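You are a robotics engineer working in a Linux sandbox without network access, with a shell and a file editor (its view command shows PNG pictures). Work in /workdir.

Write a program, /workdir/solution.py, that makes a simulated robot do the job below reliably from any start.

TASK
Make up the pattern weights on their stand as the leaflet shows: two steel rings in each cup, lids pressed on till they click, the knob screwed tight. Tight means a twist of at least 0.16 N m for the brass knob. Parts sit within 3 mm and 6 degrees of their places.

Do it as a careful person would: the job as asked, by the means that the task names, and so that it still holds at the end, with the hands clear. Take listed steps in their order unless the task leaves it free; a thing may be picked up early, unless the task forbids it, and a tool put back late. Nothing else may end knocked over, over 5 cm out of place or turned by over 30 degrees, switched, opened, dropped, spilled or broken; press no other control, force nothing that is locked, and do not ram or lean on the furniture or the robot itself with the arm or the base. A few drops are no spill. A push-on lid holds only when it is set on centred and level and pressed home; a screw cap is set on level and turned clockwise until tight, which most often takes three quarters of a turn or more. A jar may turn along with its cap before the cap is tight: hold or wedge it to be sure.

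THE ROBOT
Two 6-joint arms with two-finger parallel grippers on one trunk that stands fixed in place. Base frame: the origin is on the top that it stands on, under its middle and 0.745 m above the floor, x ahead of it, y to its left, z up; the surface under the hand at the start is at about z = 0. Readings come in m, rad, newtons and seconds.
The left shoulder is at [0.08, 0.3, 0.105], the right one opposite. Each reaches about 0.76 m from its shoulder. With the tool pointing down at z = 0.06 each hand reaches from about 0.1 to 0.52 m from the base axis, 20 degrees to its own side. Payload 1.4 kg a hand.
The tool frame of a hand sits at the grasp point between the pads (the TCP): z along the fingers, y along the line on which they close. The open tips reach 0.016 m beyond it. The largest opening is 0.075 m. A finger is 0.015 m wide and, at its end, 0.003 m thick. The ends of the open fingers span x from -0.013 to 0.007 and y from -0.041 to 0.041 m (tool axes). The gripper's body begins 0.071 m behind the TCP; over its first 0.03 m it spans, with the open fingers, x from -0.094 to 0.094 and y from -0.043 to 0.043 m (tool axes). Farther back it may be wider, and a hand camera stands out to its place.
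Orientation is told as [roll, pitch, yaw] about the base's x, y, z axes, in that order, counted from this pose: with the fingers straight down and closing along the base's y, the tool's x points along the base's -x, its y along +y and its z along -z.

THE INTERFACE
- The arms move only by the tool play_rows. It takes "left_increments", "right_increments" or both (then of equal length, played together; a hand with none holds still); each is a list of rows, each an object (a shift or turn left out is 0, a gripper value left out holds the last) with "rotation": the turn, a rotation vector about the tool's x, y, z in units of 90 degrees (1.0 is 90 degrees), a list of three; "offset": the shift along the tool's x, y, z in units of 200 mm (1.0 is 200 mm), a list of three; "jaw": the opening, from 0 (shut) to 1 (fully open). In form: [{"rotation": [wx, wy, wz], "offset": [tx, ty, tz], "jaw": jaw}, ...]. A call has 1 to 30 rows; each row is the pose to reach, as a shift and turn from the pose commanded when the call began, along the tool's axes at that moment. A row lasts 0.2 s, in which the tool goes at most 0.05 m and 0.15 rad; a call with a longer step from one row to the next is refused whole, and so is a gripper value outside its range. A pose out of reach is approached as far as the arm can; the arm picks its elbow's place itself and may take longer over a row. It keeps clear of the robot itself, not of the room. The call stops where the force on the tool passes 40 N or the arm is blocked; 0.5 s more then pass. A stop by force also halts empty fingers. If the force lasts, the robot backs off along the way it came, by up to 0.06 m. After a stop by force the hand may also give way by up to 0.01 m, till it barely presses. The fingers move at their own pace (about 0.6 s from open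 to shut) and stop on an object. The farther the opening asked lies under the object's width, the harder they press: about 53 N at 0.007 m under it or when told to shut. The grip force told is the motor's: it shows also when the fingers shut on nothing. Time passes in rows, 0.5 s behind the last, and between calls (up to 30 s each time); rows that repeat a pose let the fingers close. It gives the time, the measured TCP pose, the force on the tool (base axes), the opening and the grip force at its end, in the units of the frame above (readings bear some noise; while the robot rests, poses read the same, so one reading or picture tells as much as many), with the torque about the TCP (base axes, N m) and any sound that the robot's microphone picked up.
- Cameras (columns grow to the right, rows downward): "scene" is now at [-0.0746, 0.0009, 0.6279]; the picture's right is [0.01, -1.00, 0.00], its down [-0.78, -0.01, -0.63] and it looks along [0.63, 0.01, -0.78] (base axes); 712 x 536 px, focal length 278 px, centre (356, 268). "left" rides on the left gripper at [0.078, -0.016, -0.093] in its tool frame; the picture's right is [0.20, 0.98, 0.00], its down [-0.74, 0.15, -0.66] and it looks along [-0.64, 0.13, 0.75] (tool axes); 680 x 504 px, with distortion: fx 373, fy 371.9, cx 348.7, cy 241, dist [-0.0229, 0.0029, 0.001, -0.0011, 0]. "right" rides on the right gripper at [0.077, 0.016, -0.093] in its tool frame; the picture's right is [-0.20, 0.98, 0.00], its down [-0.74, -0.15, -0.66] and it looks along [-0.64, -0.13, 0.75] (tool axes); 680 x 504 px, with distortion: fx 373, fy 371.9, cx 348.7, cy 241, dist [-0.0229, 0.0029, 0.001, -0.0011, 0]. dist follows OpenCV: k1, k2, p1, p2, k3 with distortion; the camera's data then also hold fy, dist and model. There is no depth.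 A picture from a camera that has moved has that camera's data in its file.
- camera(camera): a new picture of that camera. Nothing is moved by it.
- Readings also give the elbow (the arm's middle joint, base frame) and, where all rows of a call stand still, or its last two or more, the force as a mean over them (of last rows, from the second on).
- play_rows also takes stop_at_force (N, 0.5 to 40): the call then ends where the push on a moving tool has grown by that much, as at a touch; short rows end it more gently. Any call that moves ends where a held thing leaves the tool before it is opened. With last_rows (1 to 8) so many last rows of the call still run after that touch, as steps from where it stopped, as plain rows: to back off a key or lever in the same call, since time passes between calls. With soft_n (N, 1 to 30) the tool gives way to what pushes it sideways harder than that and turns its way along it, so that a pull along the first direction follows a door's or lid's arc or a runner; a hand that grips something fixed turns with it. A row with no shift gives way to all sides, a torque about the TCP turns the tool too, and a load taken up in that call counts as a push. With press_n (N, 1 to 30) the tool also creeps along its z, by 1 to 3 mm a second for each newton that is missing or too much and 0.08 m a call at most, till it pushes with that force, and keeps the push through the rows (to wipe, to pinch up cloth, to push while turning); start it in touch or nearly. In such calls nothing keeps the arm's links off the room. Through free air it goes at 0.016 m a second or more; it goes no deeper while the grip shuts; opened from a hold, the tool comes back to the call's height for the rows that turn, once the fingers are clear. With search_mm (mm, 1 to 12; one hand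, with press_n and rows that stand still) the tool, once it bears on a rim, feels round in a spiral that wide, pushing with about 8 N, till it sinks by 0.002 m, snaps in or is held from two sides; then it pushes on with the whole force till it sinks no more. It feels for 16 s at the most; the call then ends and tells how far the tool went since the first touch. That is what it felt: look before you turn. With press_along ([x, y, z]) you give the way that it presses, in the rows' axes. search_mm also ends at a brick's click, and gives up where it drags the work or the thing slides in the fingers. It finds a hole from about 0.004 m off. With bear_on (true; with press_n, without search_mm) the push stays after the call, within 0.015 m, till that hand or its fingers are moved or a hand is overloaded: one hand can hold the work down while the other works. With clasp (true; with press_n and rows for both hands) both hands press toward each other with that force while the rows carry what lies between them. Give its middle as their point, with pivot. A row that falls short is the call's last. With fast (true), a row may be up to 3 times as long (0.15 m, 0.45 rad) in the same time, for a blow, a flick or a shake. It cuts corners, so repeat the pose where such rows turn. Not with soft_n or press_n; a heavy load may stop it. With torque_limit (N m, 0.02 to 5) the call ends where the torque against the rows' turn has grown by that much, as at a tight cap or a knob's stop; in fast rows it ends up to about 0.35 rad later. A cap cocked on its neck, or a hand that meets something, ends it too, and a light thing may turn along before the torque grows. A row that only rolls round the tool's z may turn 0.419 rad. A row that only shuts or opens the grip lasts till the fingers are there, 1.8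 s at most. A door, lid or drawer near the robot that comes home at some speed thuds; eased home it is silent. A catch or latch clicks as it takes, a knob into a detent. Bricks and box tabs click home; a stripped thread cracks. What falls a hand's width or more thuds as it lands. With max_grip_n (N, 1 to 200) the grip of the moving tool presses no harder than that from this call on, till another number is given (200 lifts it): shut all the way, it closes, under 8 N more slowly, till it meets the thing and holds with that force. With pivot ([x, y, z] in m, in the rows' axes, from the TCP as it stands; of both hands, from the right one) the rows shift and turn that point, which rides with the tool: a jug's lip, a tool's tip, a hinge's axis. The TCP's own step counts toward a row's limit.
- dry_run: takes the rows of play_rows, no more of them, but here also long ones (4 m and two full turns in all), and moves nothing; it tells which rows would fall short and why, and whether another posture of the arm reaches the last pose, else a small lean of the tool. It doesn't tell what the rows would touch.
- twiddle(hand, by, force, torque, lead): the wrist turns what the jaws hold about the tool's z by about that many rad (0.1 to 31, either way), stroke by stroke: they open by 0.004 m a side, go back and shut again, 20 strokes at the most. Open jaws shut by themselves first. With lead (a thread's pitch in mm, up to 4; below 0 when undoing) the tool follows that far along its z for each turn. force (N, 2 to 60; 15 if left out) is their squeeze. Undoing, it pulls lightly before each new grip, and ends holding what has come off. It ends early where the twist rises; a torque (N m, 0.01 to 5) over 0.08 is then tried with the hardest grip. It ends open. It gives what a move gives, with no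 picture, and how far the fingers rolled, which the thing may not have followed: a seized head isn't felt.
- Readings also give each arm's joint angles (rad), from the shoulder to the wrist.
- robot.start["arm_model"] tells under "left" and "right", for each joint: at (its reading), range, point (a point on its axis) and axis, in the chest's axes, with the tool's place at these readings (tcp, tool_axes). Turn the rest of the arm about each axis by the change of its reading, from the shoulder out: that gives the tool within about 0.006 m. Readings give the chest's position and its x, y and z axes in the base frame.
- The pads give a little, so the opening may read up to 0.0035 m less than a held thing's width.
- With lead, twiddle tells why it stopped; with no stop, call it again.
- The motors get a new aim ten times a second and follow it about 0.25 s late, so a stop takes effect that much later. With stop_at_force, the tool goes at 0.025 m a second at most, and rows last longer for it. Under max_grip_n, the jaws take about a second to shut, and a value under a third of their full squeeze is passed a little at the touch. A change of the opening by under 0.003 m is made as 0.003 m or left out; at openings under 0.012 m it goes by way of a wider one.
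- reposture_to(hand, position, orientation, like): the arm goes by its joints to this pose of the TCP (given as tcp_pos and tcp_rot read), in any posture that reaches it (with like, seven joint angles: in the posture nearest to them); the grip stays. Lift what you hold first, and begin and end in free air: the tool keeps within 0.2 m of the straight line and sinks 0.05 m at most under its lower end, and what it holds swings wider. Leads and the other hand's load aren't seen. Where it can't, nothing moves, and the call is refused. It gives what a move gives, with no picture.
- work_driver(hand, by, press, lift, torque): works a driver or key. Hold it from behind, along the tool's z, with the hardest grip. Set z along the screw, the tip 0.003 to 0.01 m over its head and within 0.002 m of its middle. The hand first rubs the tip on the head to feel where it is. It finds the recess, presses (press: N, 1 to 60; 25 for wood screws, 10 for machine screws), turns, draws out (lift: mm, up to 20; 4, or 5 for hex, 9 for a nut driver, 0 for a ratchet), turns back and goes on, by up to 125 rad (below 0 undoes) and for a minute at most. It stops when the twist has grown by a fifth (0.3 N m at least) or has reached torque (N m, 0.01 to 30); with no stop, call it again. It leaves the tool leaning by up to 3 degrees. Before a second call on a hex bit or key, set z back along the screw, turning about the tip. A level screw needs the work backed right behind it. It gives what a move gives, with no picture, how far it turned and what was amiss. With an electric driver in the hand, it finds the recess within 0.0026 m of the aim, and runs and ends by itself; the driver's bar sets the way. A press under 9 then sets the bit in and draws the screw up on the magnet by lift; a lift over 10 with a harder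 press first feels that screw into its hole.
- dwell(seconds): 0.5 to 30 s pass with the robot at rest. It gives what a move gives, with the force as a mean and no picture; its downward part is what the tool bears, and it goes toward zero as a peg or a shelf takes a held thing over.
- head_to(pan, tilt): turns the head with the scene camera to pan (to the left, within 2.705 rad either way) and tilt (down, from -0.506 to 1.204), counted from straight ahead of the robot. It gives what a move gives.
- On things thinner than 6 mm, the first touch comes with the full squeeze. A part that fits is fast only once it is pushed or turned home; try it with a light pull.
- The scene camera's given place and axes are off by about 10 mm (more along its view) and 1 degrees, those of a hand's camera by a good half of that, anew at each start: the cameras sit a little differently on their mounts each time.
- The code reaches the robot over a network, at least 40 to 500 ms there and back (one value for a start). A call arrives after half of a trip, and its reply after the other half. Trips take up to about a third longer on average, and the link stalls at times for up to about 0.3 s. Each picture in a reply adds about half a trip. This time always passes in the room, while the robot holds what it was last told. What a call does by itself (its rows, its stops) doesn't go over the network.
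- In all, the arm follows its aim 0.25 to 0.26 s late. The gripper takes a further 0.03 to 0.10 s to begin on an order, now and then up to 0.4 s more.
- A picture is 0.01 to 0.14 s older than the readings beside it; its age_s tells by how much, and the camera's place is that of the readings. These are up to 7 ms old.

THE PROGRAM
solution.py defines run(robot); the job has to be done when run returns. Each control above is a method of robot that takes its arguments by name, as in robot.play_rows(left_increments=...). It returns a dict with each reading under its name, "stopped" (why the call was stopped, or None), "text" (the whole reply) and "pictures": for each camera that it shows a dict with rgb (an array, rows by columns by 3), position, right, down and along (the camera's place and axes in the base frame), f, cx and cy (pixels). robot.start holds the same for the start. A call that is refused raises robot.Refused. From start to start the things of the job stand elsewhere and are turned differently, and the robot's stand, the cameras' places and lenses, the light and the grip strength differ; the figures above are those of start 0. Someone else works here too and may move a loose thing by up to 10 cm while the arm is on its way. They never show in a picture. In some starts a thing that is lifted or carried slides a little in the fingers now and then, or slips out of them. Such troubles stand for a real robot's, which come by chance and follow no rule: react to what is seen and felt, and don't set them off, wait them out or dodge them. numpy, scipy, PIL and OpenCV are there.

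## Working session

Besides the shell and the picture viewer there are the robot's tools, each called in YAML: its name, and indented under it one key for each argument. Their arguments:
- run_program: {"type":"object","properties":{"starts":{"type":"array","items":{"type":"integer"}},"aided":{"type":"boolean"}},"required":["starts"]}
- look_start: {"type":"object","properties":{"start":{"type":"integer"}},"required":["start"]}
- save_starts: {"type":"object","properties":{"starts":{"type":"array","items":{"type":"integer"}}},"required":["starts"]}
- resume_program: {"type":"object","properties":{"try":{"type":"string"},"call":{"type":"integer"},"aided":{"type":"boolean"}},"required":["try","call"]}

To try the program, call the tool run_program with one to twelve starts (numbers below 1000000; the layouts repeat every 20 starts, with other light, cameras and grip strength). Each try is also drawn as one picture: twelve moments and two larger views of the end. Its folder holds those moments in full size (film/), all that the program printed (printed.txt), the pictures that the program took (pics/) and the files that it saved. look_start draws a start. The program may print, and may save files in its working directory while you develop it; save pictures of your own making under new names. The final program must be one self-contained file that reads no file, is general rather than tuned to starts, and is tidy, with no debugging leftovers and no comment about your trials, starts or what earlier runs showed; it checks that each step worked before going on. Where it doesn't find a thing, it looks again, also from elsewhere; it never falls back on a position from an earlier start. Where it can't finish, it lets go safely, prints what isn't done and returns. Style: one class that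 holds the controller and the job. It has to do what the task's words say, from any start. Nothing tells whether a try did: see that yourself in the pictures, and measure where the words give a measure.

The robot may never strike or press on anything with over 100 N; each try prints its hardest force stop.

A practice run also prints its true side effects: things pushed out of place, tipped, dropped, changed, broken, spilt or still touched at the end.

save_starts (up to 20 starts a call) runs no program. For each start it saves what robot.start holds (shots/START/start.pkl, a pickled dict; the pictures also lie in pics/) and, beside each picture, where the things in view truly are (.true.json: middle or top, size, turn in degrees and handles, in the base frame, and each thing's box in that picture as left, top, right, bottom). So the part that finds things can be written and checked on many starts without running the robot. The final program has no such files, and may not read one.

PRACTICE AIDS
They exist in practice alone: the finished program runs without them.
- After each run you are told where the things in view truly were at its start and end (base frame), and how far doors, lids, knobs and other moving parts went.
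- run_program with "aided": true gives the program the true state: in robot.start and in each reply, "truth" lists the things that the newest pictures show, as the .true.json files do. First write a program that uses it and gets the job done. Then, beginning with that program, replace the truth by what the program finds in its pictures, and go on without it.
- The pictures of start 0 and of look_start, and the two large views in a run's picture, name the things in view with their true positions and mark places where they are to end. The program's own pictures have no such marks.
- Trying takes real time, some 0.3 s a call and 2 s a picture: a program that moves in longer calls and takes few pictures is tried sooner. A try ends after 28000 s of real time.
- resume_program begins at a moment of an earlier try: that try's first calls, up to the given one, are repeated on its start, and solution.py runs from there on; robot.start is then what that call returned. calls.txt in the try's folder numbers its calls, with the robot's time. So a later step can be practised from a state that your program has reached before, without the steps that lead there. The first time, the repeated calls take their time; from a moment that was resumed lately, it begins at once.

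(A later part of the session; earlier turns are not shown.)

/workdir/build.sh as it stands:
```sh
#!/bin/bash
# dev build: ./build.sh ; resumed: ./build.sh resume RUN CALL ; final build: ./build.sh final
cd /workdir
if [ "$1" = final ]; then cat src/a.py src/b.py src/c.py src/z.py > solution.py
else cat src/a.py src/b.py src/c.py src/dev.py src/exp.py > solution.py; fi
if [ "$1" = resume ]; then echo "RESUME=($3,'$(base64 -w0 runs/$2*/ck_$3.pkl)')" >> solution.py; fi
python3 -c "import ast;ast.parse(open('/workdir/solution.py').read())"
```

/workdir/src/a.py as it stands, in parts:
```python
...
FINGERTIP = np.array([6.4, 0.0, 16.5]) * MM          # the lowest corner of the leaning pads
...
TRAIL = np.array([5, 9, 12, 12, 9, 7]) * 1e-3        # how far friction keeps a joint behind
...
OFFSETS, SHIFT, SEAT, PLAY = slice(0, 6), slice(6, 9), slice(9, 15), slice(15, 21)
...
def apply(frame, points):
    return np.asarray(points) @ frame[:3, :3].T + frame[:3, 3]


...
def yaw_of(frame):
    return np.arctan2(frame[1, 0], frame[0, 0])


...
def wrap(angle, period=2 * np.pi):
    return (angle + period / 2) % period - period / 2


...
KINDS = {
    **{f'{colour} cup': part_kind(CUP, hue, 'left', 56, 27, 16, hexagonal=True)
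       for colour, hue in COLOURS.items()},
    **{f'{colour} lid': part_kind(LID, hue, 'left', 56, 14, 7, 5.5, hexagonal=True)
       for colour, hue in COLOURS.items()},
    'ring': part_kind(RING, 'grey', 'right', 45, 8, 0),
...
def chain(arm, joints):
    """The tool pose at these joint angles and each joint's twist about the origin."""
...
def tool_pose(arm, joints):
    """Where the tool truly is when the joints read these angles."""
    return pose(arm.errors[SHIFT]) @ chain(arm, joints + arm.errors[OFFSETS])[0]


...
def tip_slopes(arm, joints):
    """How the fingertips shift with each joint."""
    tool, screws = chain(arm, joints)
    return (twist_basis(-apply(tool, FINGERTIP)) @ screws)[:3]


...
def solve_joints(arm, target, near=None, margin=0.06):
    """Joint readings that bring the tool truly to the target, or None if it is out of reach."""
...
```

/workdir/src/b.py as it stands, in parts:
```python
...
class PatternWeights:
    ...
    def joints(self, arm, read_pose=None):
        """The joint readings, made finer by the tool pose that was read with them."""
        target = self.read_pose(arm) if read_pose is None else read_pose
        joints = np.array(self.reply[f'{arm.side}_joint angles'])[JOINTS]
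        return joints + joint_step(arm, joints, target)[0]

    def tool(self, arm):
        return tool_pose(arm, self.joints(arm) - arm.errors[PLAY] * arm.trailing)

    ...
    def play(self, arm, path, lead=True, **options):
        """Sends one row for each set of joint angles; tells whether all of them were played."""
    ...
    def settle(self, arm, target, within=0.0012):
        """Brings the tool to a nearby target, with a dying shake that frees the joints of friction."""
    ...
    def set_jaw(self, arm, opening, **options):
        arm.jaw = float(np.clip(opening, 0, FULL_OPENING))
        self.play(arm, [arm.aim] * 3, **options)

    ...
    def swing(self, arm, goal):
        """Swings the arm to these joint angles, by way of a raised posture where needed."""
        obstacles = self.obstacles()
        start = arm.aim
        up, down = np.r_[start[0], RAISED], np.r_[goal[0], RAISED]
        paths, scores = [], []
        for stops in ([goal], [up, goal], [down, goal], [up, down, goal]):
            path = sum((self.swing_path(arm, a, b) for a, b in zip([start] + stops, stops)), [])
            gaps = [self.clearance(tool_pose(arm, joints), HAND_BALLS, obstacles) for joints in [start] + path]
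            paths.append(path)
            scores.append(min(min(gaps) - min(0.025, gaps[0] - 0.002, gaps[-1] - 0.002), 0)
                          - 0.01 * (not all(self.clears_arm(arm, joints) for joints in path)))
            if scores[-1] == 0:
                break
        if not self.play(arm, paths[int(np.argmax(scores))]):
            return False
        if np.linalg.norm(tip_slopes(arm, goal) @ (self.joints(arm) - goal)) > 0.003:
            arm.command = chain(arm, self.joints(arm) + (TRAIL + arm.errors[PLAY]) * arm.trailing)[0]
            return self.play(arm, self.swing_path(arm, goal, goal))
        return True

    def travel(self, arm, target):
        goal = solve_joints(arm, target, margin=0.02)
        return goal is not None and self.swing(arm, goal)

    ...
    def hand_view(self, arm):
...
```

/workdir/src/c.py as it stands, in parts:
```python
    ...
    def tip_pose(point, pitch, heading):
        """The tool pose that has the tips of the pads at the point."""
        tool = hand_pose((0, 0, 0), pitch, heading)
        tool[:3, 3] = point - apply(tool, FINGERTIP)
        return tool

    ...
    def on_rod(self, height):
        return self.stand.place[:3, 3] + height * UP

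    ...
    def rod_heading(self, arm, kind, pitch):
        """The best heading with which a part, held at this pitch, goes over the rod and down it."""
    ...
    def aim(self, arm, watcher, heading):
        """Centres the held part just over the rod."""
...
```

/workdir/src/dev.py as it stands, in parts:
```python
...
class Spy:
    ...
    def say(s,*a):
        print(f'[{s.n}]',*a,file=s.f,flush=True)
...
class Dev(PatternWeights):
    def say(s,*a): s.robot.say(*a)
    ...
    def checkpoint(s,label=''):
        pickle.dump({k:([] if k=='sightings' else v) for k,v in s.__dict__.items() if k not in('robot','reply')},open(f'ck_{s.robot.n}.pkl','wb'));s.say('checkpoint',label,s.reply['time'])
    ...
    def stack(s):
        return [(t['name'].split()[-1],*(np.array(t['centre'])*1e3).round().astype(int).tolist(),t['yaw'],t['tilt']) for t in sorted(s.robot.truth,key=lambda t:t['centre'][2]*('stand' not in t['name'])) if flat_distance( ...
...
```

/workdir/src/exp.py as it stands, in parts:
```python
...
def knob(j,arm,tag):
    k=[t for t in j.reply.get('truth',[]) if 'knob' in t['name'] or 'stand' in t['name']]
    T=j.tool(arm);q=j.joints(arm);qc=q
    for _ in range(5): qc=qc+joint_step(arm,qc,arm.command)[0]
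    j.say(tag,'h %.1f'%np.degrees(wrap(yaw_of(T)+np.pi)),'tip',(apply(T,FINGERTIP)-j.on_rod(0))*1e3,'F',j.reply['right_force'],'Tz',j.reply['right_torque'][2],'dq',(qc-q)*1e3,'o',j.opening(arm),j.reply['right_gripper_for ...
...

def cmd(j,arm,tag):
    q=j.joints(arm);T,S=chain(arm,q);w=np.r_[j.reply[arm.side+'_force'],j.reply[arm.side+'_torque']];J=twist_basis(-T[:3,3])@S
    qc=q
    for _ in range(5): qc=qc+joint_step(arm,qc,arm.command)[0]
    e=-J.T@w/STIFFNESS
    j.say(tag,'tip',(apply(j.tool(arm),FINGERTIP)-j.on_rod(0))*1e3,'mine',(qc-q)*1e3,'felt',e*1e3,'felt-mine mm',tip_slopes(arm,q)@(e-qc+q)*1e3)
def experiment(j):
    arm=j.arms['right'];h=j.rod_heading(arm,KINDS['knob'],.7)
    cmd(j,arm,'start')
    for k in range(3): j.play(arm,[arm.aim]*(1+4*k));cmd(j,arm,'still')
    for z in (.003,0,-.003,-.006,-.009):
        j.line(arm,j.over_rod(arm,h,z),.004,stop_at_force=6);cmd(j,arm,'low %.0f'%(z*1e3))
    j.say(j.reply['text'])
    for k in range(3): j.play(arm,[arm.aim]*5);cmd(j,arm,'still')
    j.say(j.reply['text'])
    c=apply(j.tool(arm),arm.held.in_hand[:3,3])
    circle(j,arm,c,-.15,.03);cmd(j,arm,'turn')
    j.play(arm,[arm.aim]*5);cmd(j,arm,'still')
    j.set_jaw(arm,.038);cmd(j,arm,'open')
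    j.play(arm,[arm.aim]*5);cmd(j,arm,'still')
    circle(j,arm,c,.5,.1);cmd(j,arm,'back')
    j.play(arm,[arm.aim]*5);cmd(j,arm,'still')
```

```bash
cd /workdir && cat runs/026_start17/log.txt | cut -c1-220
```

```text
[442] start tip [  1.   -1.3 178.2] mine [-0.2 -0.3 -0.2 -1.   0.7 -2. ] felt [  1.5  -7.1  -6.5 -15.4  -2.3  -3.7] felt-mine mm [0.6 3.6 7.4]
[443] still tip [  1.   -1.3 178.2] mine [ 0.3 -0.9 -0.6 -1.5  1.8 -3.6] felt [  2.3  -4.6  -4.6 -11.8  -9.    0.1] felt-mine mm [-1.5  3.6  4.6]
[444] still tip [  1.   -1.3 178.3] mine [ 0.3 -1.  -0.2 -1.9  1.8 -3.6] felt [ -0.7  -5.7  -7.2 -26.5   3.5  -2.5] felt-mine mm [3.3 4.9 8.5]
[445] still tip [  1.   -1.3 178.4] mine [ 0.3 -1.   0.3 -2.3  1.8 -3.6] felt [ -4.6  -7.8  -8.4 -25.2  14.6  -0.1] felt-mine mm [6.2 3.1 9.7]
[446] low 3 tip [  1.4  -1.3 168.4] mine [  0.8 -13.   14.6 -16.8   0.4  -3.5] felt [ 0.7  0.4  2.9 17.9 -1.4 -4.2] felt-mine mm [-2.1 -3.5 -5.8]
[447] low 0 tip [  1.4  -1.  166.1] mine [ -0.4  -9.6   9.8 -10.   -0.7  -1.9] felt [-2.7 -0.9  3.7 26.2  7.8 -3.2] felt-mine mm [-0.4 -6.3 -6.5]
[448] low -3 tip [  2.   -1.3 165.9] mine [  1.5  -4.5  12.3 -10.6   0.3  -0.1] felt [-0.   6.6 11.8 50.5 -1.2 -0.4] felt-mine mm [ -5.  -10.5 -13.8]
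[449] low -6 tip [  1.7  -1.2 165.7] mine [  1.6   0.8  15.  -11.5   2.    0.5] felt [ 0.6  9.3 10.7 30.9 -0.8 -4.8] felt-mine mm [-3.2 -6.5 -8.3]
[450] low -9 tip [  1.6  -1.1 165.4] mine [  0.4   5.   18.9 -13.6   0.7   0.1] felt [  5.5   9.7  10.4  25.1 -19.7   3.2] felt-mine mm [-7.9 -2.6 -4.6]
[450] time: 1333.2
left_tcp_pos: [0.2358, 0.1692, 0.2405]
left_tcp_rot: [-0.003, -0.66, -1.32]
left_force: [-0.3, 0.5, 0.0]
left_torque: [0.02, 0.01, 0.03]
left_opening: 0.0752
left_gripper_force: 0.1
left_joint angles: [0.389, -0.396, 0.0, 1.724, 1.382, 1.054, -0.815]
left_elbow: [-0.0161, 0.331, 0.349]
right_tcp_pos: [0.2404, 0.0439, 0.2011]
right_tcp_rot: [0.035, -0.865, 1.005]
right_force: [0.9, -0.6, 2.3]
right_torque: [-0.07, 0.04, -0.02]
right_opening: 0.0264
right_gripper_force: 40.7
right_joint angles: [1.096, -0.141, 0.0, 1.857, 0.56, 1.606, 0.059]
right_elbow: [0.0518, -0.3148, 0.3659]
right joints allow a turn about the tool's z of: [2.094, -2.094]
chest position: [0.0001, -0.0001, 0.105]
chest axes: [[1.0, 0.0, 0.0], [0.0, 1.0, 0.0], [0.0, 0.0, 1.0]]
head pan, tilt: [0.075, 0.932]
[451] still tip [  1.4  -1.1 164.8] mine [  0.2   4.6  17.5 -12.8   0.6  -0.1] felt [ 2.2  0.7  2.8 13.7 -7.   2.4] felt-mine mm [-3.5 -1.7  3.2]
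[452] still tip [  1.3  -1.3 164.6] mine [  0.1   3.7  18.3 -14.7   0.7  -0.3] felt [ 0.4 -3.1 -1.   3.9 -0.8  0. ] felt-mine mm [-0.7 -0.6  7.5]
[453] still tip [  1.2  -1.6 164.2] mine [  0.3   5.   15.6 -13.3   0.8  -0.2] felt [ 1.3  0.6  6.6 42.  -6.2  5. ] felt-mine mm [-6.3 -8.  -3.6]
[453] time: 1339.4
left_tcp_pos: [0.2358, 0.1692, 0.2405]
left_tcp_rot: [-0.003, -0.66, -1.32]
left_force: [-0.9, 0.8, -0.6]
left_mean force: [0.14, -0.15, 0.04]
left_torque: [0.01, -0.02, 0.01]
left_opening: 0.0752
left_gripper_force: 0.1
left_joint angles: [0.389, -0.396, 0.0, 1.724, 1.382, 1.054, -0.815]
left_elbow: [-0.0161, 0.331, 0.349]
right_tcp_pos: [0.2401, 0.0435, 0.1998]
right_tcp_rot: [0.035, -0.862, 1.005]
right_force: [1.1, 1.4, 0.6]
right_mean force: [0.26, 0.8, 0.36]
right_torque: [-0.02, -0.03, 0.02]
right_opening: 0.0264
right_gripper_force: 40.7
right_joint angles: [1.096, -0.141, 0.0, 1.861, 0.56, 1.606, 0.059]
right_elbow: [0.0518, -0.3148, 0.3659]
right joints allow a turn about the tool's z of: [2.094, -2.094]
chest position: [0.0001, -0.0001, 0.105]
chest axes: [[1.0, 0.0, 0.0], [0.0, 1.0, 0.0], [0.0, 0.0, 1.0]]
head pan, tilt: [0.075, 0.932]
[454] turn tip [  1.4  -1.  163.4] mine [ 1.9 16.6 -3.7  7.8  3.2 10.9] felt [  4.3  -2.1 -10.3 -60.3 -11.2   5.3] felt-mine mm [ 2.8 14.2 20.2]
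[455] still tip [  1.4  -0.9 163.5] mine [ 2.1 16.4 -3.1  7.6  4.1 11.7] felt [  2.6  -4.3 -10.  -48.5  -8.2   0.3] felt-mine mm [ 3.  11.2 19.2]
[456] open tip [  1.7  -1.2 163.6] mine [ 2.5 16.6 -2.8  6.8  2.2 10. ] felt [  5.2  -2.7  -6.2 -32.1 -17.2   4.6] felt-mine mm [-0.9  8.6 14.5]
[457] still tip [  1.7  -1.1 163.7] mine [ 2.3 16.2 -2.1  6.4  2.1  9.9] felt [  2.7   2.3  -0.4 -12.7  -9.4   2.5] felt-mine mm [-0.6  3.2  7.3]
[458] back tip [  3.    2.4 163.6] mine [ -3.6  16.7 -11.5  30.5  -0.8  -8.5] felt [ -3.6  -5.9  -8.9 -32.2   8.3  -4. ] felt-mine mm [ 7.2  8.3 17. ]
[459] still tip [  3.1   2.4 163.8] mine [ -3.3  16.4 -10.4  29.7  -0.6  -8.3] felt [ -2.4  -1.6  -7.5 -43.4   6.1  -5.2] felt-mine mm [ 7.9 10.7 16.8]
[459] end 1352.2 49.7739634513855
```

```bash
cd /workdir
python3 - <<'E'
p='src/b.py';s=open(p).read()
old=s[s.index("        if not self.play(arm, paths[int(np.argmax(scores))]):"):s.index("    def travel(")]
new='''        return self.play(arm, paths[int(np.argmax(scores))]) and self.catch_up(arm)

    def catch_up(self, arm, within=0.003):
        """Where a free hand has come to rest well off its aim, it goes on from there to the aim."""
        if np.linalg.norm(tip_slopes(arm, arm.aim) @ (self.joints(arm) - arm.aim)) < within:
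            return True
        arm.command = chain(arm, self.joints(arm) + (TRAIL + arm.errors[PLAY]) * arm.trailing)[0]
        return self.play(arm, [arm.aim] * 3)

'''
s=s.replace(old,new);open(p,'w').write(s)
p='src/exp.py';s=open(p).read()
s=s[:s.index('def cmd(')]+'''
def experiment(j):
    arm=j.arms['right'];h=j.rod_heading(arm,KINDS['knob'],.7)
    c=j.on_rod(0)+[.0019,-.001,0];j.hand_view(j.arms['left'])
    def to(hd,z,**o):
        h0=yaw_of(tool_pose(arm,arm.aim))+np.pi;n=int(abs(wrap(hd-h0))/o.pop('pace'))+1;path=[arm.aim]
        for s in np.arange(1,n+1)/n: path.append(solve_joints(arm,j.tip_pose([*c[:2],z],.7,h0+wrap(hd-h0)*s),path[-1],0.0))
        return j.play(arm,path[1:]+path[-1:],**o)
    def yaw(): return [t for t in j.reply['truth'] if 'knob' in t['name']][0]['yaw']
    j.set_jaw(arm,.04);j.settle(arm,j.tip_pose([*c[:2],.161],.7,h+.7),.002)
    for k in range(20):
        arm.jaw=.04
        if k: j.set_jaw(arm,.04)
        to(h+.7,.161,pace=.11);j.catch_up(arm,.002);knob(j,arm,'back')
        j.set_jaw(arm,0,max_grip_n=10);y=yaw();j.checkpoint(k)
        to(h-1.1,.161,pace=.1);knob(j,arm,'turned')
        if abs(wrap(np.radians(y-yaw())))<1.5: break
    j.hand_view(j.arms['left']);j.hand_view(arm)
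'''
open(p,'w').write(s)
E
./build.sh resume 025 519
```

```text
(no output)
```

resume_program:
  try: "025_start17"
  call: 519
  aided: true

```text
start 17: the program ran to its end; ended at 1701 s after 49 calls; force stops 0; side effects: weights knob is still touched; picture: runs/027_start17/film.png
truly, at the start (base frame, m): weight stand middle [0.338, 0.038, 0.083], turned -100.0 degrees; weight cup middle [0.267, 0.246, 0.018], turned -81.0 degrees; steel ring middle [0.271, -0.152, 0.009], turned -97.0 degrees; steel ring middle [0.366, -0.164, 0.009], turned -97.0 degrees; steel ring middle [0.263, -0.224, 0.009], turned -97.0 degrees; steel ring middle [0.357, -0.235, 0.009], turned -97.0 degrees; weight cup middle [0.252, 0.337, 0.018], turned -81.0 degrees; steel ring middle [0.254, -0.295, 0.009], turned -97.0 degrees; steel ring middle [0.348, -0.307, 0.009], turned -97.0 degrees; ring pincushion middle [0.34, -0.375, 0.018], turned -97.0 degrees; weight lid middle [0.35, 0.353, 0.012], turned -81.0 degrees; weight lid middle [0.366, 0.262, 0.012], turned -81.0 degrees; weight lid middle [0.335, 0.444, 0.012], turned -81.0 degrees; brass knob middle [0.246, -0.364, 0.015], turned -97.0 degrees; cup tray middle [0.301, 0.345, 0.007], turned -81.0 degrees; ring tray middle [0.308, -0.263, 0.007], turned -97.0 degrees
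truly, at the end (base frame, m): weight stand middle [0.259, 0.035, 0.083], turned -78.0 degrees; weight cup middle [0.259, 0.035, 0.037], turned 162.0 degrees; weight cup middle [0.258, 0.035, 0.072], turned 164.0 degrees; weight cup middle [0.259, 0.034, 0.108], turned 162.0 degrees; ring pincushion middle [0.259, 0.034, 0.143], turned -23.0 degrees; weight lid middle [0.259, 0.035, 0.052], turned -138.0 degrees; weight lid middle [0.258, 0.035, 0.087], turned -136.0 degrees; weight lid middle [0.259, 0.034, 0.123], turned -138.0 degrees; brass knob middle [0.259, 0.035, 0.165], turned -134.0 degrees; cup tray middle [0.301, 0.345, 0.007], turned -81.0 degrees; pattern weight set leaflet middle [0.566, 0.048, 0.133], turned -86.0 degrees; ring tray middle [0.309, -0.263, 0.007], turned -97.0 degrees
```

```bash
cd /workdir && cat runs/027_start17/log.txt | sed 's/(\[259, 35, 83\], -78.0, 0), //' | cut -c1-200
```

```text
[524]   settle 3 [0.2 0.6 1.3]
[525] back h 100.5 tip [  2.1  -0.3 162.3] F [0.9, -0.2, -0.4] Tz -0.01 dq [-1.9  0.7  3.5 -0.  -2.5  2.3] o 0.0404 0.0 [([259, 35, 167], -7.0, 0)]
[526] checkpoint 0 1571.6
[527]   ! play_rows {} None ['right hand out of reach, approached as far as the arm can: row 18 (row 18: the arm would meet the other arm; short by 0.002 m and 0.105 rad)']
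[527] turned h 8.5 tip [  0.4  -1.3 161.7] F [1.1, -1.5, -0.8] Tz 0.05 dq [0. 0. 0. 0. 0. 0.] o 0.0264 6.3 [([259, 35, 167], -100.0, 0)]
[530] back h 100.2 tip [  1.2  -1.  162.3] F [0.2, 0.4, 0.0] Tz 0.03 dq [-7.1  5.  -0.7 -0.3 -9.9 -5.4] o 0.0396 0.1 [([259, 35, 167], -100.0, 0)]
[531] checkpoint 1 1586.2
[532]   ! play_rows {} None ['right hand out of reach, approached as far as the arm can: row 18 (row 18: the arm would meet the other arm; short by 0.002 m and 0.14 rad)']
[532] turned h 11.0 tip [  0.7  -1.2 160.7] F [1.5, -1.3, 0.3] Tz 0.01 dq [0. 0. 0. 0. 0. 0.] o 0.028 7.0 [([259, 35, 167], 171.0, 0)]
[534] back h 100.4 tip [  2.    0.1 160.8] F [-1.8, 0.0, -0.7] Tz -0.01 dq [ -6.5   9.3 -14.6  18.7  -8.6  -6.3] o 0.0396 0.0 [([259, 35, 167], 171.0, 0)]
[535] checkpoint 2 1599.3
[536]   ! play_rows {} None ['right hand out of reach, approached as far as the arm can: row 18 (row 18: the arm would meet the other arm; short by 0.002 m and 0.14 rad)']
[536] turned h 10.7 tip [  1.8  -0.8 160.5] F [1.1, -2.6, -0.5] Tz 0.09 dq [0. 0. 0. 0. 0. 0.] o 0.0264 12.1 [([259, 35, 167], 81.0, 0)]
[539] back h 100.1 tip [  2.8   0.9 162.5] F [-0.2, 0.8, 0.1] Tz -0.01 dq [ -7.9   1.8   1.4   8.  -13.2  -9.5] o 0.0396 0.1 [([259, 35, 167], 81.0, 0)]
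[540] checkpoint 3 1614.0
[541]   ! play_rows {} None ['right hand out of reach, approached as far as the arm can: row 18 (row 18: the arm would meet the other arm; short by 0.002 m and 0.14 rad)']
[541] turned h 10.1 tip [  2.   -0.7 161.1] F [0.3, -2.4, -0.5] Tz 0.06 dq [0. 0. 0. 0. 0. 0.] o 0.0276 12.1 [([259, 35, 166], -9.0, 0)]
[543] back h 100.3 tip [  0.8  -0.8 160.7] F [-2.3, -0.8, -1.8] Tz -0.03 dq [-11.7   6.5  -7.3   5.8 -17.7  -7.4] o 0.0396 0.1 [([259, 35, 166], -9.0, 0)]
[544] checkpoint 4 1627.3
[545]   ! play_rows {} None ['right hand out of reach, approached as far as the arm can: row 18 (row 18: the arm would meet the other arm; short by 0.002 m and 0.14 rad)']
[545] turned h 10.8 tip [  1.   -0.9 160.4] F [1.6, -2.4, -0.5] Tz 0.01 dq [0. 0. 0. 0. 0. 0.] o 0.0264 12.4 [([259, 35, 166], -99.0, 0)]
[547] back h 100.1 tip [  0.3   0.3 162.1] F [-1.6, -0.7, -0.8] Tz -0.03 dq [-12.1   7.8  -6.3   9.5 -13.3 -12.4] o 0.0396 0.2 [([259, 35, 166], -99.0, 0)]
[548] checkpoint 5 1640.5
[549]   ! play_rows {} None ['right hand out of reach, approached as far as the arm can: row 18 (row 18: the arm would meet the other arm; short by 0.002 m and 0.14 rad)']
[549] turned h 11.5 tip [  1.4  -0.8 161.9] F [0.4, -2.2, 0.3] Tz 0.05 dq [0. 0. 0. 0. 0. 0.] o 0.0276 12.3 [([259, 35, 166], 172.0, 0)]
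[551] back h 99.8 tip [  0.9  -0.  160.5] F [-1.3, -0.7, -0.8] Tz -0.04 dq [-13.8  11.9 -16.8  20.2 -22.2 -19.8] o 0.0396 0.1 [([259, 35, 166], 172.0, 0)]
[552] checkpoint 6 1653.4
[553]   ! play_rows {} None ['right hand out of reach, approached as far as the arm can: row 17 (row 17: the arm would meet the other arm; short by 0.001 m and 0.052 rad)']
[553] turned h 11.0 tip [  1.8  -0.7 160.3] F [0.5, -2.0, 0.4] Tz 0.02 dq [0. 0. 0. 0. 0. 0.] o 0.0264 10.7 [([259, 35, 166], 82.0, 0)]
[556] back h 100.0 tip [  0.8  -1.  161.1] F [-0.5, -0.9, 0.0] Tz -0.05 dq [ -9.6   3.6  -2.2   0.  -13.9  -7.8] o 0.0396 0.0 [([259, 35, 166], 82.0, 0)]
[557] checkpoint 7 1668.4
[558]   ! play_rows {} None ['right hand out of reach, approached as far as the arm can: row 18 (row 18: the arm would meet the other arm; short by 0.002 m and 0.14 rad)']
[558] turned h 10.8 tip [  0.9  -1.  160.8] F [0.9, -2.3, -0.1] Tz 0.03 dq [0. 0. 0. 0. 0. 0.] o 0.0276 12.2 [([259, 35, 165], -8.0, 0)]
[560] back h 100.3 tip [  0.9   0.5 161.7] F [-1.1, -1.2, -0.7] Tz -0.01 dq [-10.9   6.5  -6.6  10.5 -12.4  -9.2] o 0.0396 0.2 [([259, 35, 165], -8.0, 0)]
[561] checkpoint 8 1681.4
[562]   ! play_rows {} None ['right hand out of reach, approached as far as the arm can: row 18 (row 18: the arm would meet the other arm; short by 0.002 m and 0.14 rad)']
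[562] turned h 11.1 tip [  1.5  -0.6 161.2] F [0.8, -1.3, -0.1] Tz 0.06 dq [0. 0. 0. 0. 0. 0.] o 0.0264 10.6 [([259, 35, 165], -98.0, 0)]
[564] back h 99.6 tip [  0.7   0.7 161.2] F [-2.0, -1.6, -2.2] Tz 0.01 dq [-12.7   5.   -6.   11.4 -16.7 -19.6] o 0.0396 0.1 [([259, 35, 165], -98.0, 0)]
[565] checkpoint 9 1695.0
[566]   ! play_rows {} None ['right hand out of reach, approached as far as the arm can: row 17 (row 17: the arm would meet the other arm; short by 0.001 m and 0.052 rad)']
[566] turned h 11.4 tip [  1.4  -0.7 161.4] F [0.2, -2.6, 0.2] Tz 0.09 dq [0. 0. 0. 0. 0. 0.] o 0.0268 6.0 [([259, 35, 165], -134.0, 0)]
[568] end 1699.4 214.90951776504517
```

```bash
cd /workdir
python3 - <<'E'
p='src/exp.py';s=open(p).read()
s=s[:s.index('    j.set_jaw(arm,.04);j.settle')]+'''
    j.set_jaw(arm,0,max_grip_n=45);knob(j,arm,'shut')
    hd=h+.7
    for k in range(3):
        hd-=.15;to(hd,.161,pace=.05);knob(j,arm,'free')
    j.checkpoint('near')
    for k in range(30):
        hd-=.025;to(hd,.161,pace=.01);knob(j,arm,'step %.1f'%np.degrees(hd))
        if j.reply['right_torque'][2]>1.0: break
'''
open(p,'w').write(s)
E
./build.sh resume 027 565
```

```text
(no output)
```

resume_program:
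  try: "027_start17"
  call: 565
  aided: true

```text
start 17: the program ran to its end; ended at 1758 s after 35 calls; force stops 0; side effects: weights knob is still touched; picture: runs/028_start17/film.png
truly, at the start (base frame, m): weight stand middle [0.338, 0.038, 0.083], turned -100.0 degrees; weight cup middle [0.267, 0.246, 0.018], turned -81.0 degrees; steel ring middle [0.271, -0.152, 0.009], turned -97.0 degrees; steel ring middle [0.366, -0.164, 0.009], turned -97.0 degrees; steel ring middle [0.263, -0.224, 0.009], turned -97.0 degrees; steel ring middle [0.357, -0.235, 0.009], turned -97.0 degrees; weight cup middle [0.252, 0.337, 0.018], turned -81.0 degrees; steel ring middle [0.254, -0.295, 0.009], turned -97.0 degrees; steel ring middle [0.348, -0.307, 0.009], turned -97.0 degrees; ring pincushion middle [0.34, -0.375, 0.018], turned -97.0 degrees; weight lid middle [0.35, 0.353, 0.012], turned -81.0 degrees; weight lid middle [0.366, 0.262, 0.012], turned -81.0 degrees; weight lid middle [0.335, 0.444, 0.012], turned -81.0 degrees; brass knob middle [0.246, -0.364, 0.015], turned -97.0 degrees; cup tray middle [0.301, 0.345, 0.007], turned -81.0 degrees; ring tray middle [0.308, -0.263, 0.007], turned -97.0 degrees
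truly, at the end (base frame, m): weight stand middle [0.259, 0.035, 0.083], turned -78.0 degrees; weight cup middle [0.26, 0.035, 0.037], turned 155.0 degrees; weight cup middle [0.258, 0.035, 0.072], turned 156.0 degrees; weight cup middle [0.259, 0.034, 0.108], turned 153.0 degrees; ring pincushion middle [0.259, 0.034, 0.143], turned -41.0 degrees; weight lid middle [0.26, 0.035, 0.052], turned -145.0 degrees; weight lid middle [0.259, 0.034, 0.087], turned -144.0 degrees; weight lid middle [0.259, 0.034, 0.123], turned -146.0 degrees; brass knob middle [0.259, 0.035, 0.165], turned -161.0 degrees; cup tray middle [0.301, 0.345, 0.007], turned -81.0 degrees; pattern weight set leaflet middle [0.566, 0.048, 0.133], turned -86.0 degrees; ring tray middle [0.309, -0.263, 0.007], turned -97.0 degrees
```

```bash
cd /workdir && cat runs/028_start17/log.txt | cut -c1-220
```

```text
[567] shut h 99.5 tip [  1.7   0.6 161.9] F [-0.3, 0.2, 0.0] Tz -0.02 dq [-10.8   2.4  -0.1   7.1 -17.3 -19.1] o 0.0272 44.1 [([259, 35, 83], -78.0, 0), ([259, 35, 165], -98.0, 0)]
[568] free h 90.9 tip [  1.    1.1 161.7] F [2.8, 0.7, 3.6] Tz 0.07 dq [ -0.9 -10.9  15.2  -7.7   4.1  -7.1] o 0.0272 44.5 [([259, 35, 83], -78.0, 0), ([259, 35, 165], -107.0, 0)]
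[569] free h 82.4 tip [  1.4   1.  161.7] F [2.4, -0.3, 3.2] Tz 0.09 dq [ -2.6 -19.   27.1 -20.2  -1.4  -4.6] o 0.0272 43.8 [([259, 35, 83], -78.0, 0), ([259, 35, 165], -115.0, 0)]
[570] free h 74.1 tip [  1.8   0.8 161.5] F [1.1, 0.0, -1.0] Tz 0.08 dq [ -0.9 -13.3  17.4 -11.    0.4  -0.2] o 0.0272 44.4 [([259, 35, 83], -78.0, 0), ([259, 35, 165], -123.0, 0)]
[570] checkpoint near 1703.1
[571] step 72.9 h 72.8 tip [  1.8   0.8 161.7] F [2.5, 0.2, 1.0] Tz 0.1 dq [ -0.5 -14.9  20.4 -14.2   1.4   1.7] o 0.0272 44.4 [([259, 35, 83], -78.0, 0), ([259, 35, 165], -125.0, 0)]
[572] step 71.4 h 71.4 tip [  1.8   0.8 161.6] F [1.8, 1.1, 1.9] Tz 0.08 dq [  0.1 -18.3  24.9 -19.1   3.4   4. ] o 0.0272 43.9 [([259, 35, 83], -78.0, 0), ([259, 35, 165], -126.0, 0)]
[573] step 70.0 h 70.0 tip [  1.7   0.8 161.7] F [1.6, 0.8, 1.5] Tz 0.06 dq [ -0.9 -17.3  24.1 -18.5   1.5   3. ] o 0.0272 44.7 [([259, 35, 83], -78.0, 0), ([259, 35, 165], -127.0, 0)]
[574] step 68.6 h 68.7 tip [  1.7   0.7 161.8] F [2.1, 0.4, 1.8] Tz 0.08 dq [  0.2 -15.7  22.  -16.5   4.2   5.7] o 0.0272 44.3 [([259, 35, 83], -78.0, 0), ([259, 35, 165], -129.0, 0)]
[575] step 67.1 h 66.8 tip [  1.8   0.8 161.7] F [2.0, -0.5, 1.1] Tz 0.15 dq [ -2.5 -13.9  19.1 -12.9  -4.1  -3.4] o 0.0272 44.3 [([259, 35, 83], -78.0, 0), ([259, 35, 165], -130.0, 0)]
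[576] step 65.7 h 65.6 tip [  2.    0.8 161.3] F [1.8, -0.1, 0.9] Tz 0.13 dq [ -1.  -16.4  20.5 -14.2  -0.9   1.2] o 0.0272 43.7 [([259, 35, 83], -78.0, 0), ([259, 35, 165], -132.0, 0)]
[577] step 64.3 h 64.4 tip [  2.1   0.8 161.3] F [2.4, 0.9, 0.6] Tz 0.08 dq [  0.7 -16.6  20.7 -14.3   3.5   5.9] o 0.0272 44.3 [([259, 35, 83], -78.0, 0), ([259, 35, 165], -133.0, 0)]
[578] step 62.8 h 62.9 tip [  2.1   0.8 161.3] F [2.1, 0.4, -0.3] Tz 0.06 dq [  1.4 -17.5  22.  -15.5   4.9   5.6] o 0.0272 44.5 [([259, 35, 83], -78.0, 0), ([259, 35, 165], -134.0, 0)]
[579] step 61.4 h 61.6 tip [  2.1   0.7 161.4] F [0.5, 0.8, 1.8] Tz 0.09 dq [  1.8 -15.9  20.1 -13.7   5.5   6.6] o 0.0272 44.3 [([259, 35, 83], -78.0, 0), ([259, 35, 165], -135.0, 0)]
[580] step 60.0 h 59.7 tip [  2.1   0.9 161.8] F [1.0, 0.5, -0.2] Tz 0.09 dq [ -2.6 -17.3  23.4 -16.3  -5.6  -2.2] o 0.0272 44.3 [([259, 35, 83], -78.0, 0), ([259, 35, 165], -137.0, 0)]
[581] step 58.5 h 58.4 tip [  2.1   0.8 161.9] F [1.7, 0.7, -0.1] Tz 0.1 dq [ -1.7 -15.5  20.9 -13.1  -3.2   0.4] o 0.0272 43.7 [([259, 35, 83], -78.0, 0), ([259, 35, 165], -138.0, 0)]
[582] step 57.1 h 57.2 tip [  2.2   0.7 161.9] F [2.2, 0.5, -0.2] Tz 0.12 dq [ -0.2 -12.7  16.7  -8.    0.4   4.3] o 0.0272 44.1 [([259, 35, 83], -78.0, 0), ([259, 35, 165], -140.0, 0)]
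[583] step 55.7 h 55.8 tip [  2.2   0.8 161.9] F [2.1, -0.9, -2.0] Tz 0.12 dq [ 0.6 -9.2 11.1 -1.2  2.3  5.6] o 0.0272 43.8 [([259, 35, 83], -78.0, 0), ([259, 35, 165], -141.0, 0)]
[584] step 54.2 h 54.2 tip [  2.1   0.7 161.8] F [1.8, -0.5, -2.3] Tz 0.08 dq [-0.1 -5.1  4.3  7.   0.2  3. ] o 0.0272 44.2 [([259, 35, 83], -78.0, 0), ([259, 35, 165], -142.0, 0)]
[585] step 52.8 h 52.8 tip [  2.2   0.6 161.8] F [0.4, 0.0, -1.9] Tz 0.09 dq [-0.7 -2.3  0.1 10.8 -1.6  2.9] o 0.0272 44.1 [([259, 35, 83], -78.0, 0), ([259, 35, 165], -144.0, 0)]
[586] step 51.4 h 51.4 tip [  2.3   0.6 161.9] F [0.8, -1.2, -2.4] Tz 0.09 dq [ 0.9  0.2 -2.1  8.3  1.4  4.2] o 0.0272 44.1 [([259, 35, 83], -78.0, 0), ([259, 35, 165], -145.0, 0)]
[587] step 49.9 h 50.2 tip [  2.3   0.5 161.9] F [0.9, -2.1, -2.2] Tz 0.14 dq [ 0.9  3.5 -4.  10.3  1.8  7. ] o 0.0272 44.5 [([259, 35, 83], -78.0, 0), ([259, 35, 165], -146.0, 0)]
[588] step 48.5 h 48.6 tip [  2.6   0.5 161.9] F [1.0, -1.1, -2.3] Tz 0.12 dq [ 2.6 -0.1  1.   5.2  3.4  5.6] o 0.0272 44.1 [([259, 35, 83], -78.0, 0), ([259, 35, 165], -148.0, 0)]
[589] step 47.1 h 47.0 tip [  2.6   0.5 162. ] F [1.5, -1.3, -2.9] Tz 0.12 dq [ 0.6  1.  -0.6  6.8 -1.7  2.1] o 0.0272 43.8 [([259, 35, 83], -78.0, 0), ([259, 35, 165], -149.0, 0)]
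[590] step 45.6 h 45.3 tip [  2.6   0.4 161.9] F [1.8, -1.3, -2.6] Tz 0.13 dq [-0.4  1.  -0.9  6.4 -5.2 -2. ] o 0.0272 44.0 [([259, 35, 83], -78.0, 0), ([259, 35, 165], -151.0, 0)]
[591] step 44.2 h 44.1 tip [  2.2   0.2 162. ] F [0.9, -1.5, -1.8] Tz 0.07 dq [-1.3  1.3 -0.6  5.1 -4.7 -0.4] o 0.0272 43.9 [([259, 35, 83], -78.0, 0), ([259, 35, 165], -152.0, 0)]
[592] step 42.8 h 42.7 tip [  2.2   0.2 161.9] F [1.4, -2.3, 0.2] Tz 0.1 dq [-0.8  0.7 -0.1  4.5 -3.7  0.7] o 0.0272 43.6 [([259, 35, 83], -78.0, 0), ([259, 35, 165], -153.0, 0)]
[593] step 41.3 h 41.4 tip [  2.2   0.1 161.9] F [1.4, -2.0, 0.6] Tz 0.14 dq [-1.4 -1.   2.5  1.2 -5.1  1. ] o 0.0272 44.0 [([259, 35, 83], -78.0, 0), ([259, 35, 165], -155.0, 0)]
[594] step 39.9 h 40.0 tip [  2.2   0.2 161.8] F [1.1, -1.9, 0.6] Tz 0.06 dq [-1.3 -4.1  6.4 -2.6 -5.   0.1] o 0.0272 43.9 [([259, 35, 83], -78.0, 0), ([259, 35, 165], -156.0, 0)]
[595] step 38.5 h 39.0 tip [  2.4   0.  161.8] F [1.1, -2.7, -0.5] Tz 0.1 dq [ 1.7 -2.8  5.1 -0.7  2.1  9.2] o 0.0272 44.1 [([259, 35, 83], -78.0, 0), ([259, 35, 165], -157.0, 0)]
[596] step 37.1 h 37.6 tip [  2.2  -0.  161.8] F [1.4, -1.6, -0.2] Tz 0.11 dq [ 1.  -4.3  7.4 -3.6  1.1  8.6] o 0.0272 44.0 [([259, 35, 83], -78.0, 0), ([259, 35, 165], -157.0, 0)]
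[597] step 35.6 h 35.8 tip [  2.3  -0.2 161.8] F [0.7, -1.4, 0.3] Tz 0.12 dq [ 0.7 -4.8  8.1 -5.2 -1.5  2.7] o 0.0272 43.5 [([259, 35, 83], -78.0, 0), ([259, 35, 165], -159.0, 0)]
[598] step 34.2 h 34.2 tip [  2.2  -0.1 162.4] F [1.7, -0.2, -0.1] Tz 0.11 dq [ 0.  -5.6 11.4 -8.6 -2.6 -0.4] o 0.0272 42.7 [([259, 35, 83], -78.0, 0), ([259, 35, 165], -160.0, 0)]
[599] step 32.8 h 32.9 tip [  2.1  -0.2 162.1] F [1.9, -2.8, -0.1] Tz 0.1 dq [-0.1 -4.4  8.6 -6.2 -2.5  1.1] o 0.0272 43.3 [([259, 35, 83], -78.0, 0), ([259, 35, 165], -160.0, 0)]
[600] step 31.3 h 31.5 tip [  2.3  -0.3 162.3] F [1.5, 0.4, 0.1] Tz 0.07 dq [ 1.2 -4.1  9.  -6.2 -0.8  2.7] o 0.0268 42.6 [([259, 35, 83], -78.0, 0), ([259, 35, 165], -161.0, 0)]
[600] end 1757.6 176.19041967391968
```

```bash
cd /workdir
python3 - <<'E'
p='src/exp.py';s=open(p).read()
s=s[:s.index("    j.set_jaw(arm,0,max_grip_n=45);knob(j,arm,'shut')")]+'''
    def show(tag):
        T=j.tool(arm);j.say(tag,'h %.1f'%np.degrees(wrap(yaw_of(T)+np.pi)),'tip',(apply(T,FINGERTIP)-j.on_rod(0))*1e3,'F',j.reply['right_force'],'Tz',j.reply['right_torque'][2],[(t[0][:4],t[3],t[4]) for t in j.stack() if t[0] not in('ring','lid')])
    hd=h+.25;step=.1;high=0
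    for k in range(60):
        if hd-step<h-.8:
            j.set_jaw(arm,.04);hd=h+.7;to(hd,.161,pace=.11);j.catch_up(arm,.002);j.set_jaw(arm,0,max_grip_n=45);j.checkpoint('regrip');show('regrip')
        hd-=step;to(hd,.161,pace=.04);show('step %.1f'%np.degrees(hd))
        tz=j.reply['right_torque'][2];step=.1 if tz<.17 else .03
        if tz>.9 or j.heard.count('crack'): break
'''
open(p,'w').write(s)
E
./build.sh resume 028 570
```

```text
(no output)
```

resume_program:
  try: "028_start17"
  call: 570
  aided: true

```text
start 17: the program ran to its end; ended at 1829 s after 70 calls; force stops 0; side effects: weights knob is still touched; picture: runs/029_start17/film.png
truly, at the start (base frame, m): weight stand middle [0.338, 0.038, 0.083], turned -100.0 degrees; weight cup middle [0.267, 0.246, 0.018], turned -81.0 degrees; steel ring middle [0.271, -0.152, 0.009], turned -97.0 degrees; steel ring middle [0.366, -0.164, 0.009], turned -97.0 degrees; steel ring middle [0.263, -0.224, 0.009], turned -97.0 degrees; steel ring middle [0.357, -0.235, 0.009], turned -97.0 degrees; weight cup middle [0.252, 0.337, 0.018], turned -81.0 degrees; steel ring middle [0.254, -0.295, 0.009], turned -97.0 degrees; steel ring middle [0.348, -0.307, 0.009], turned -97.0 degrees; ring pincushion middle [0.34, -0.375, 0.018], turned -97.0 degrees; weight lid middle [0.35, 0.353, 0.012], turned -81.0 degrees; weight lid middle [0.366, 0.262, 0.012], turned -81.0 degrees; weight lid middle [0.335, 0.444, 0.012], turned -81.0 degrees; brass knob middle [0.246, -0.364, 0.015], turned -97.0 degrees; cup tray middle [0.301, 0.345, 0.007], turned -81.0 degrees; ring tray middle [0.308, -0.263, 0.007], turned -97.0 degrees
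truly, at the end (base frame, m): weight stand middle [0.259, 0.035, 0.083], turned -78.0 degrees; weight cup middle [0.259, 0.035, 0.037], turned 145.0 degrees; weight cup middle [0.258, 0.035, 0.072], turned 145.0 degrees; weight cup middle [0.259, 0.035, 0.107], turned 141.0 degrees; ring pincushion middle [0.258, 0.035, 0.142], turned -77.0 degrees; weight lid middle [0.259, 0.035, 0.051], turned -155.0 degrees; weight lid middle [0.258, 0.035, 0.087], turned -155.0 degrees; weight lid middle [0.259, 0.034, 0.123], turned -160.0 degrees; brass knob middle [0.259, 0.035, 0.165], turned 26.0 degrees; cup tray middle [0.301, 0.345, 0.007], turned -81.0 degrees; pattern weight set leaflet middle [0.566, 0.048, 0.133], turned -86.0 degrees; ring tray middle [0.309, -0.263, 0.007], turned -97.0 degrees
```

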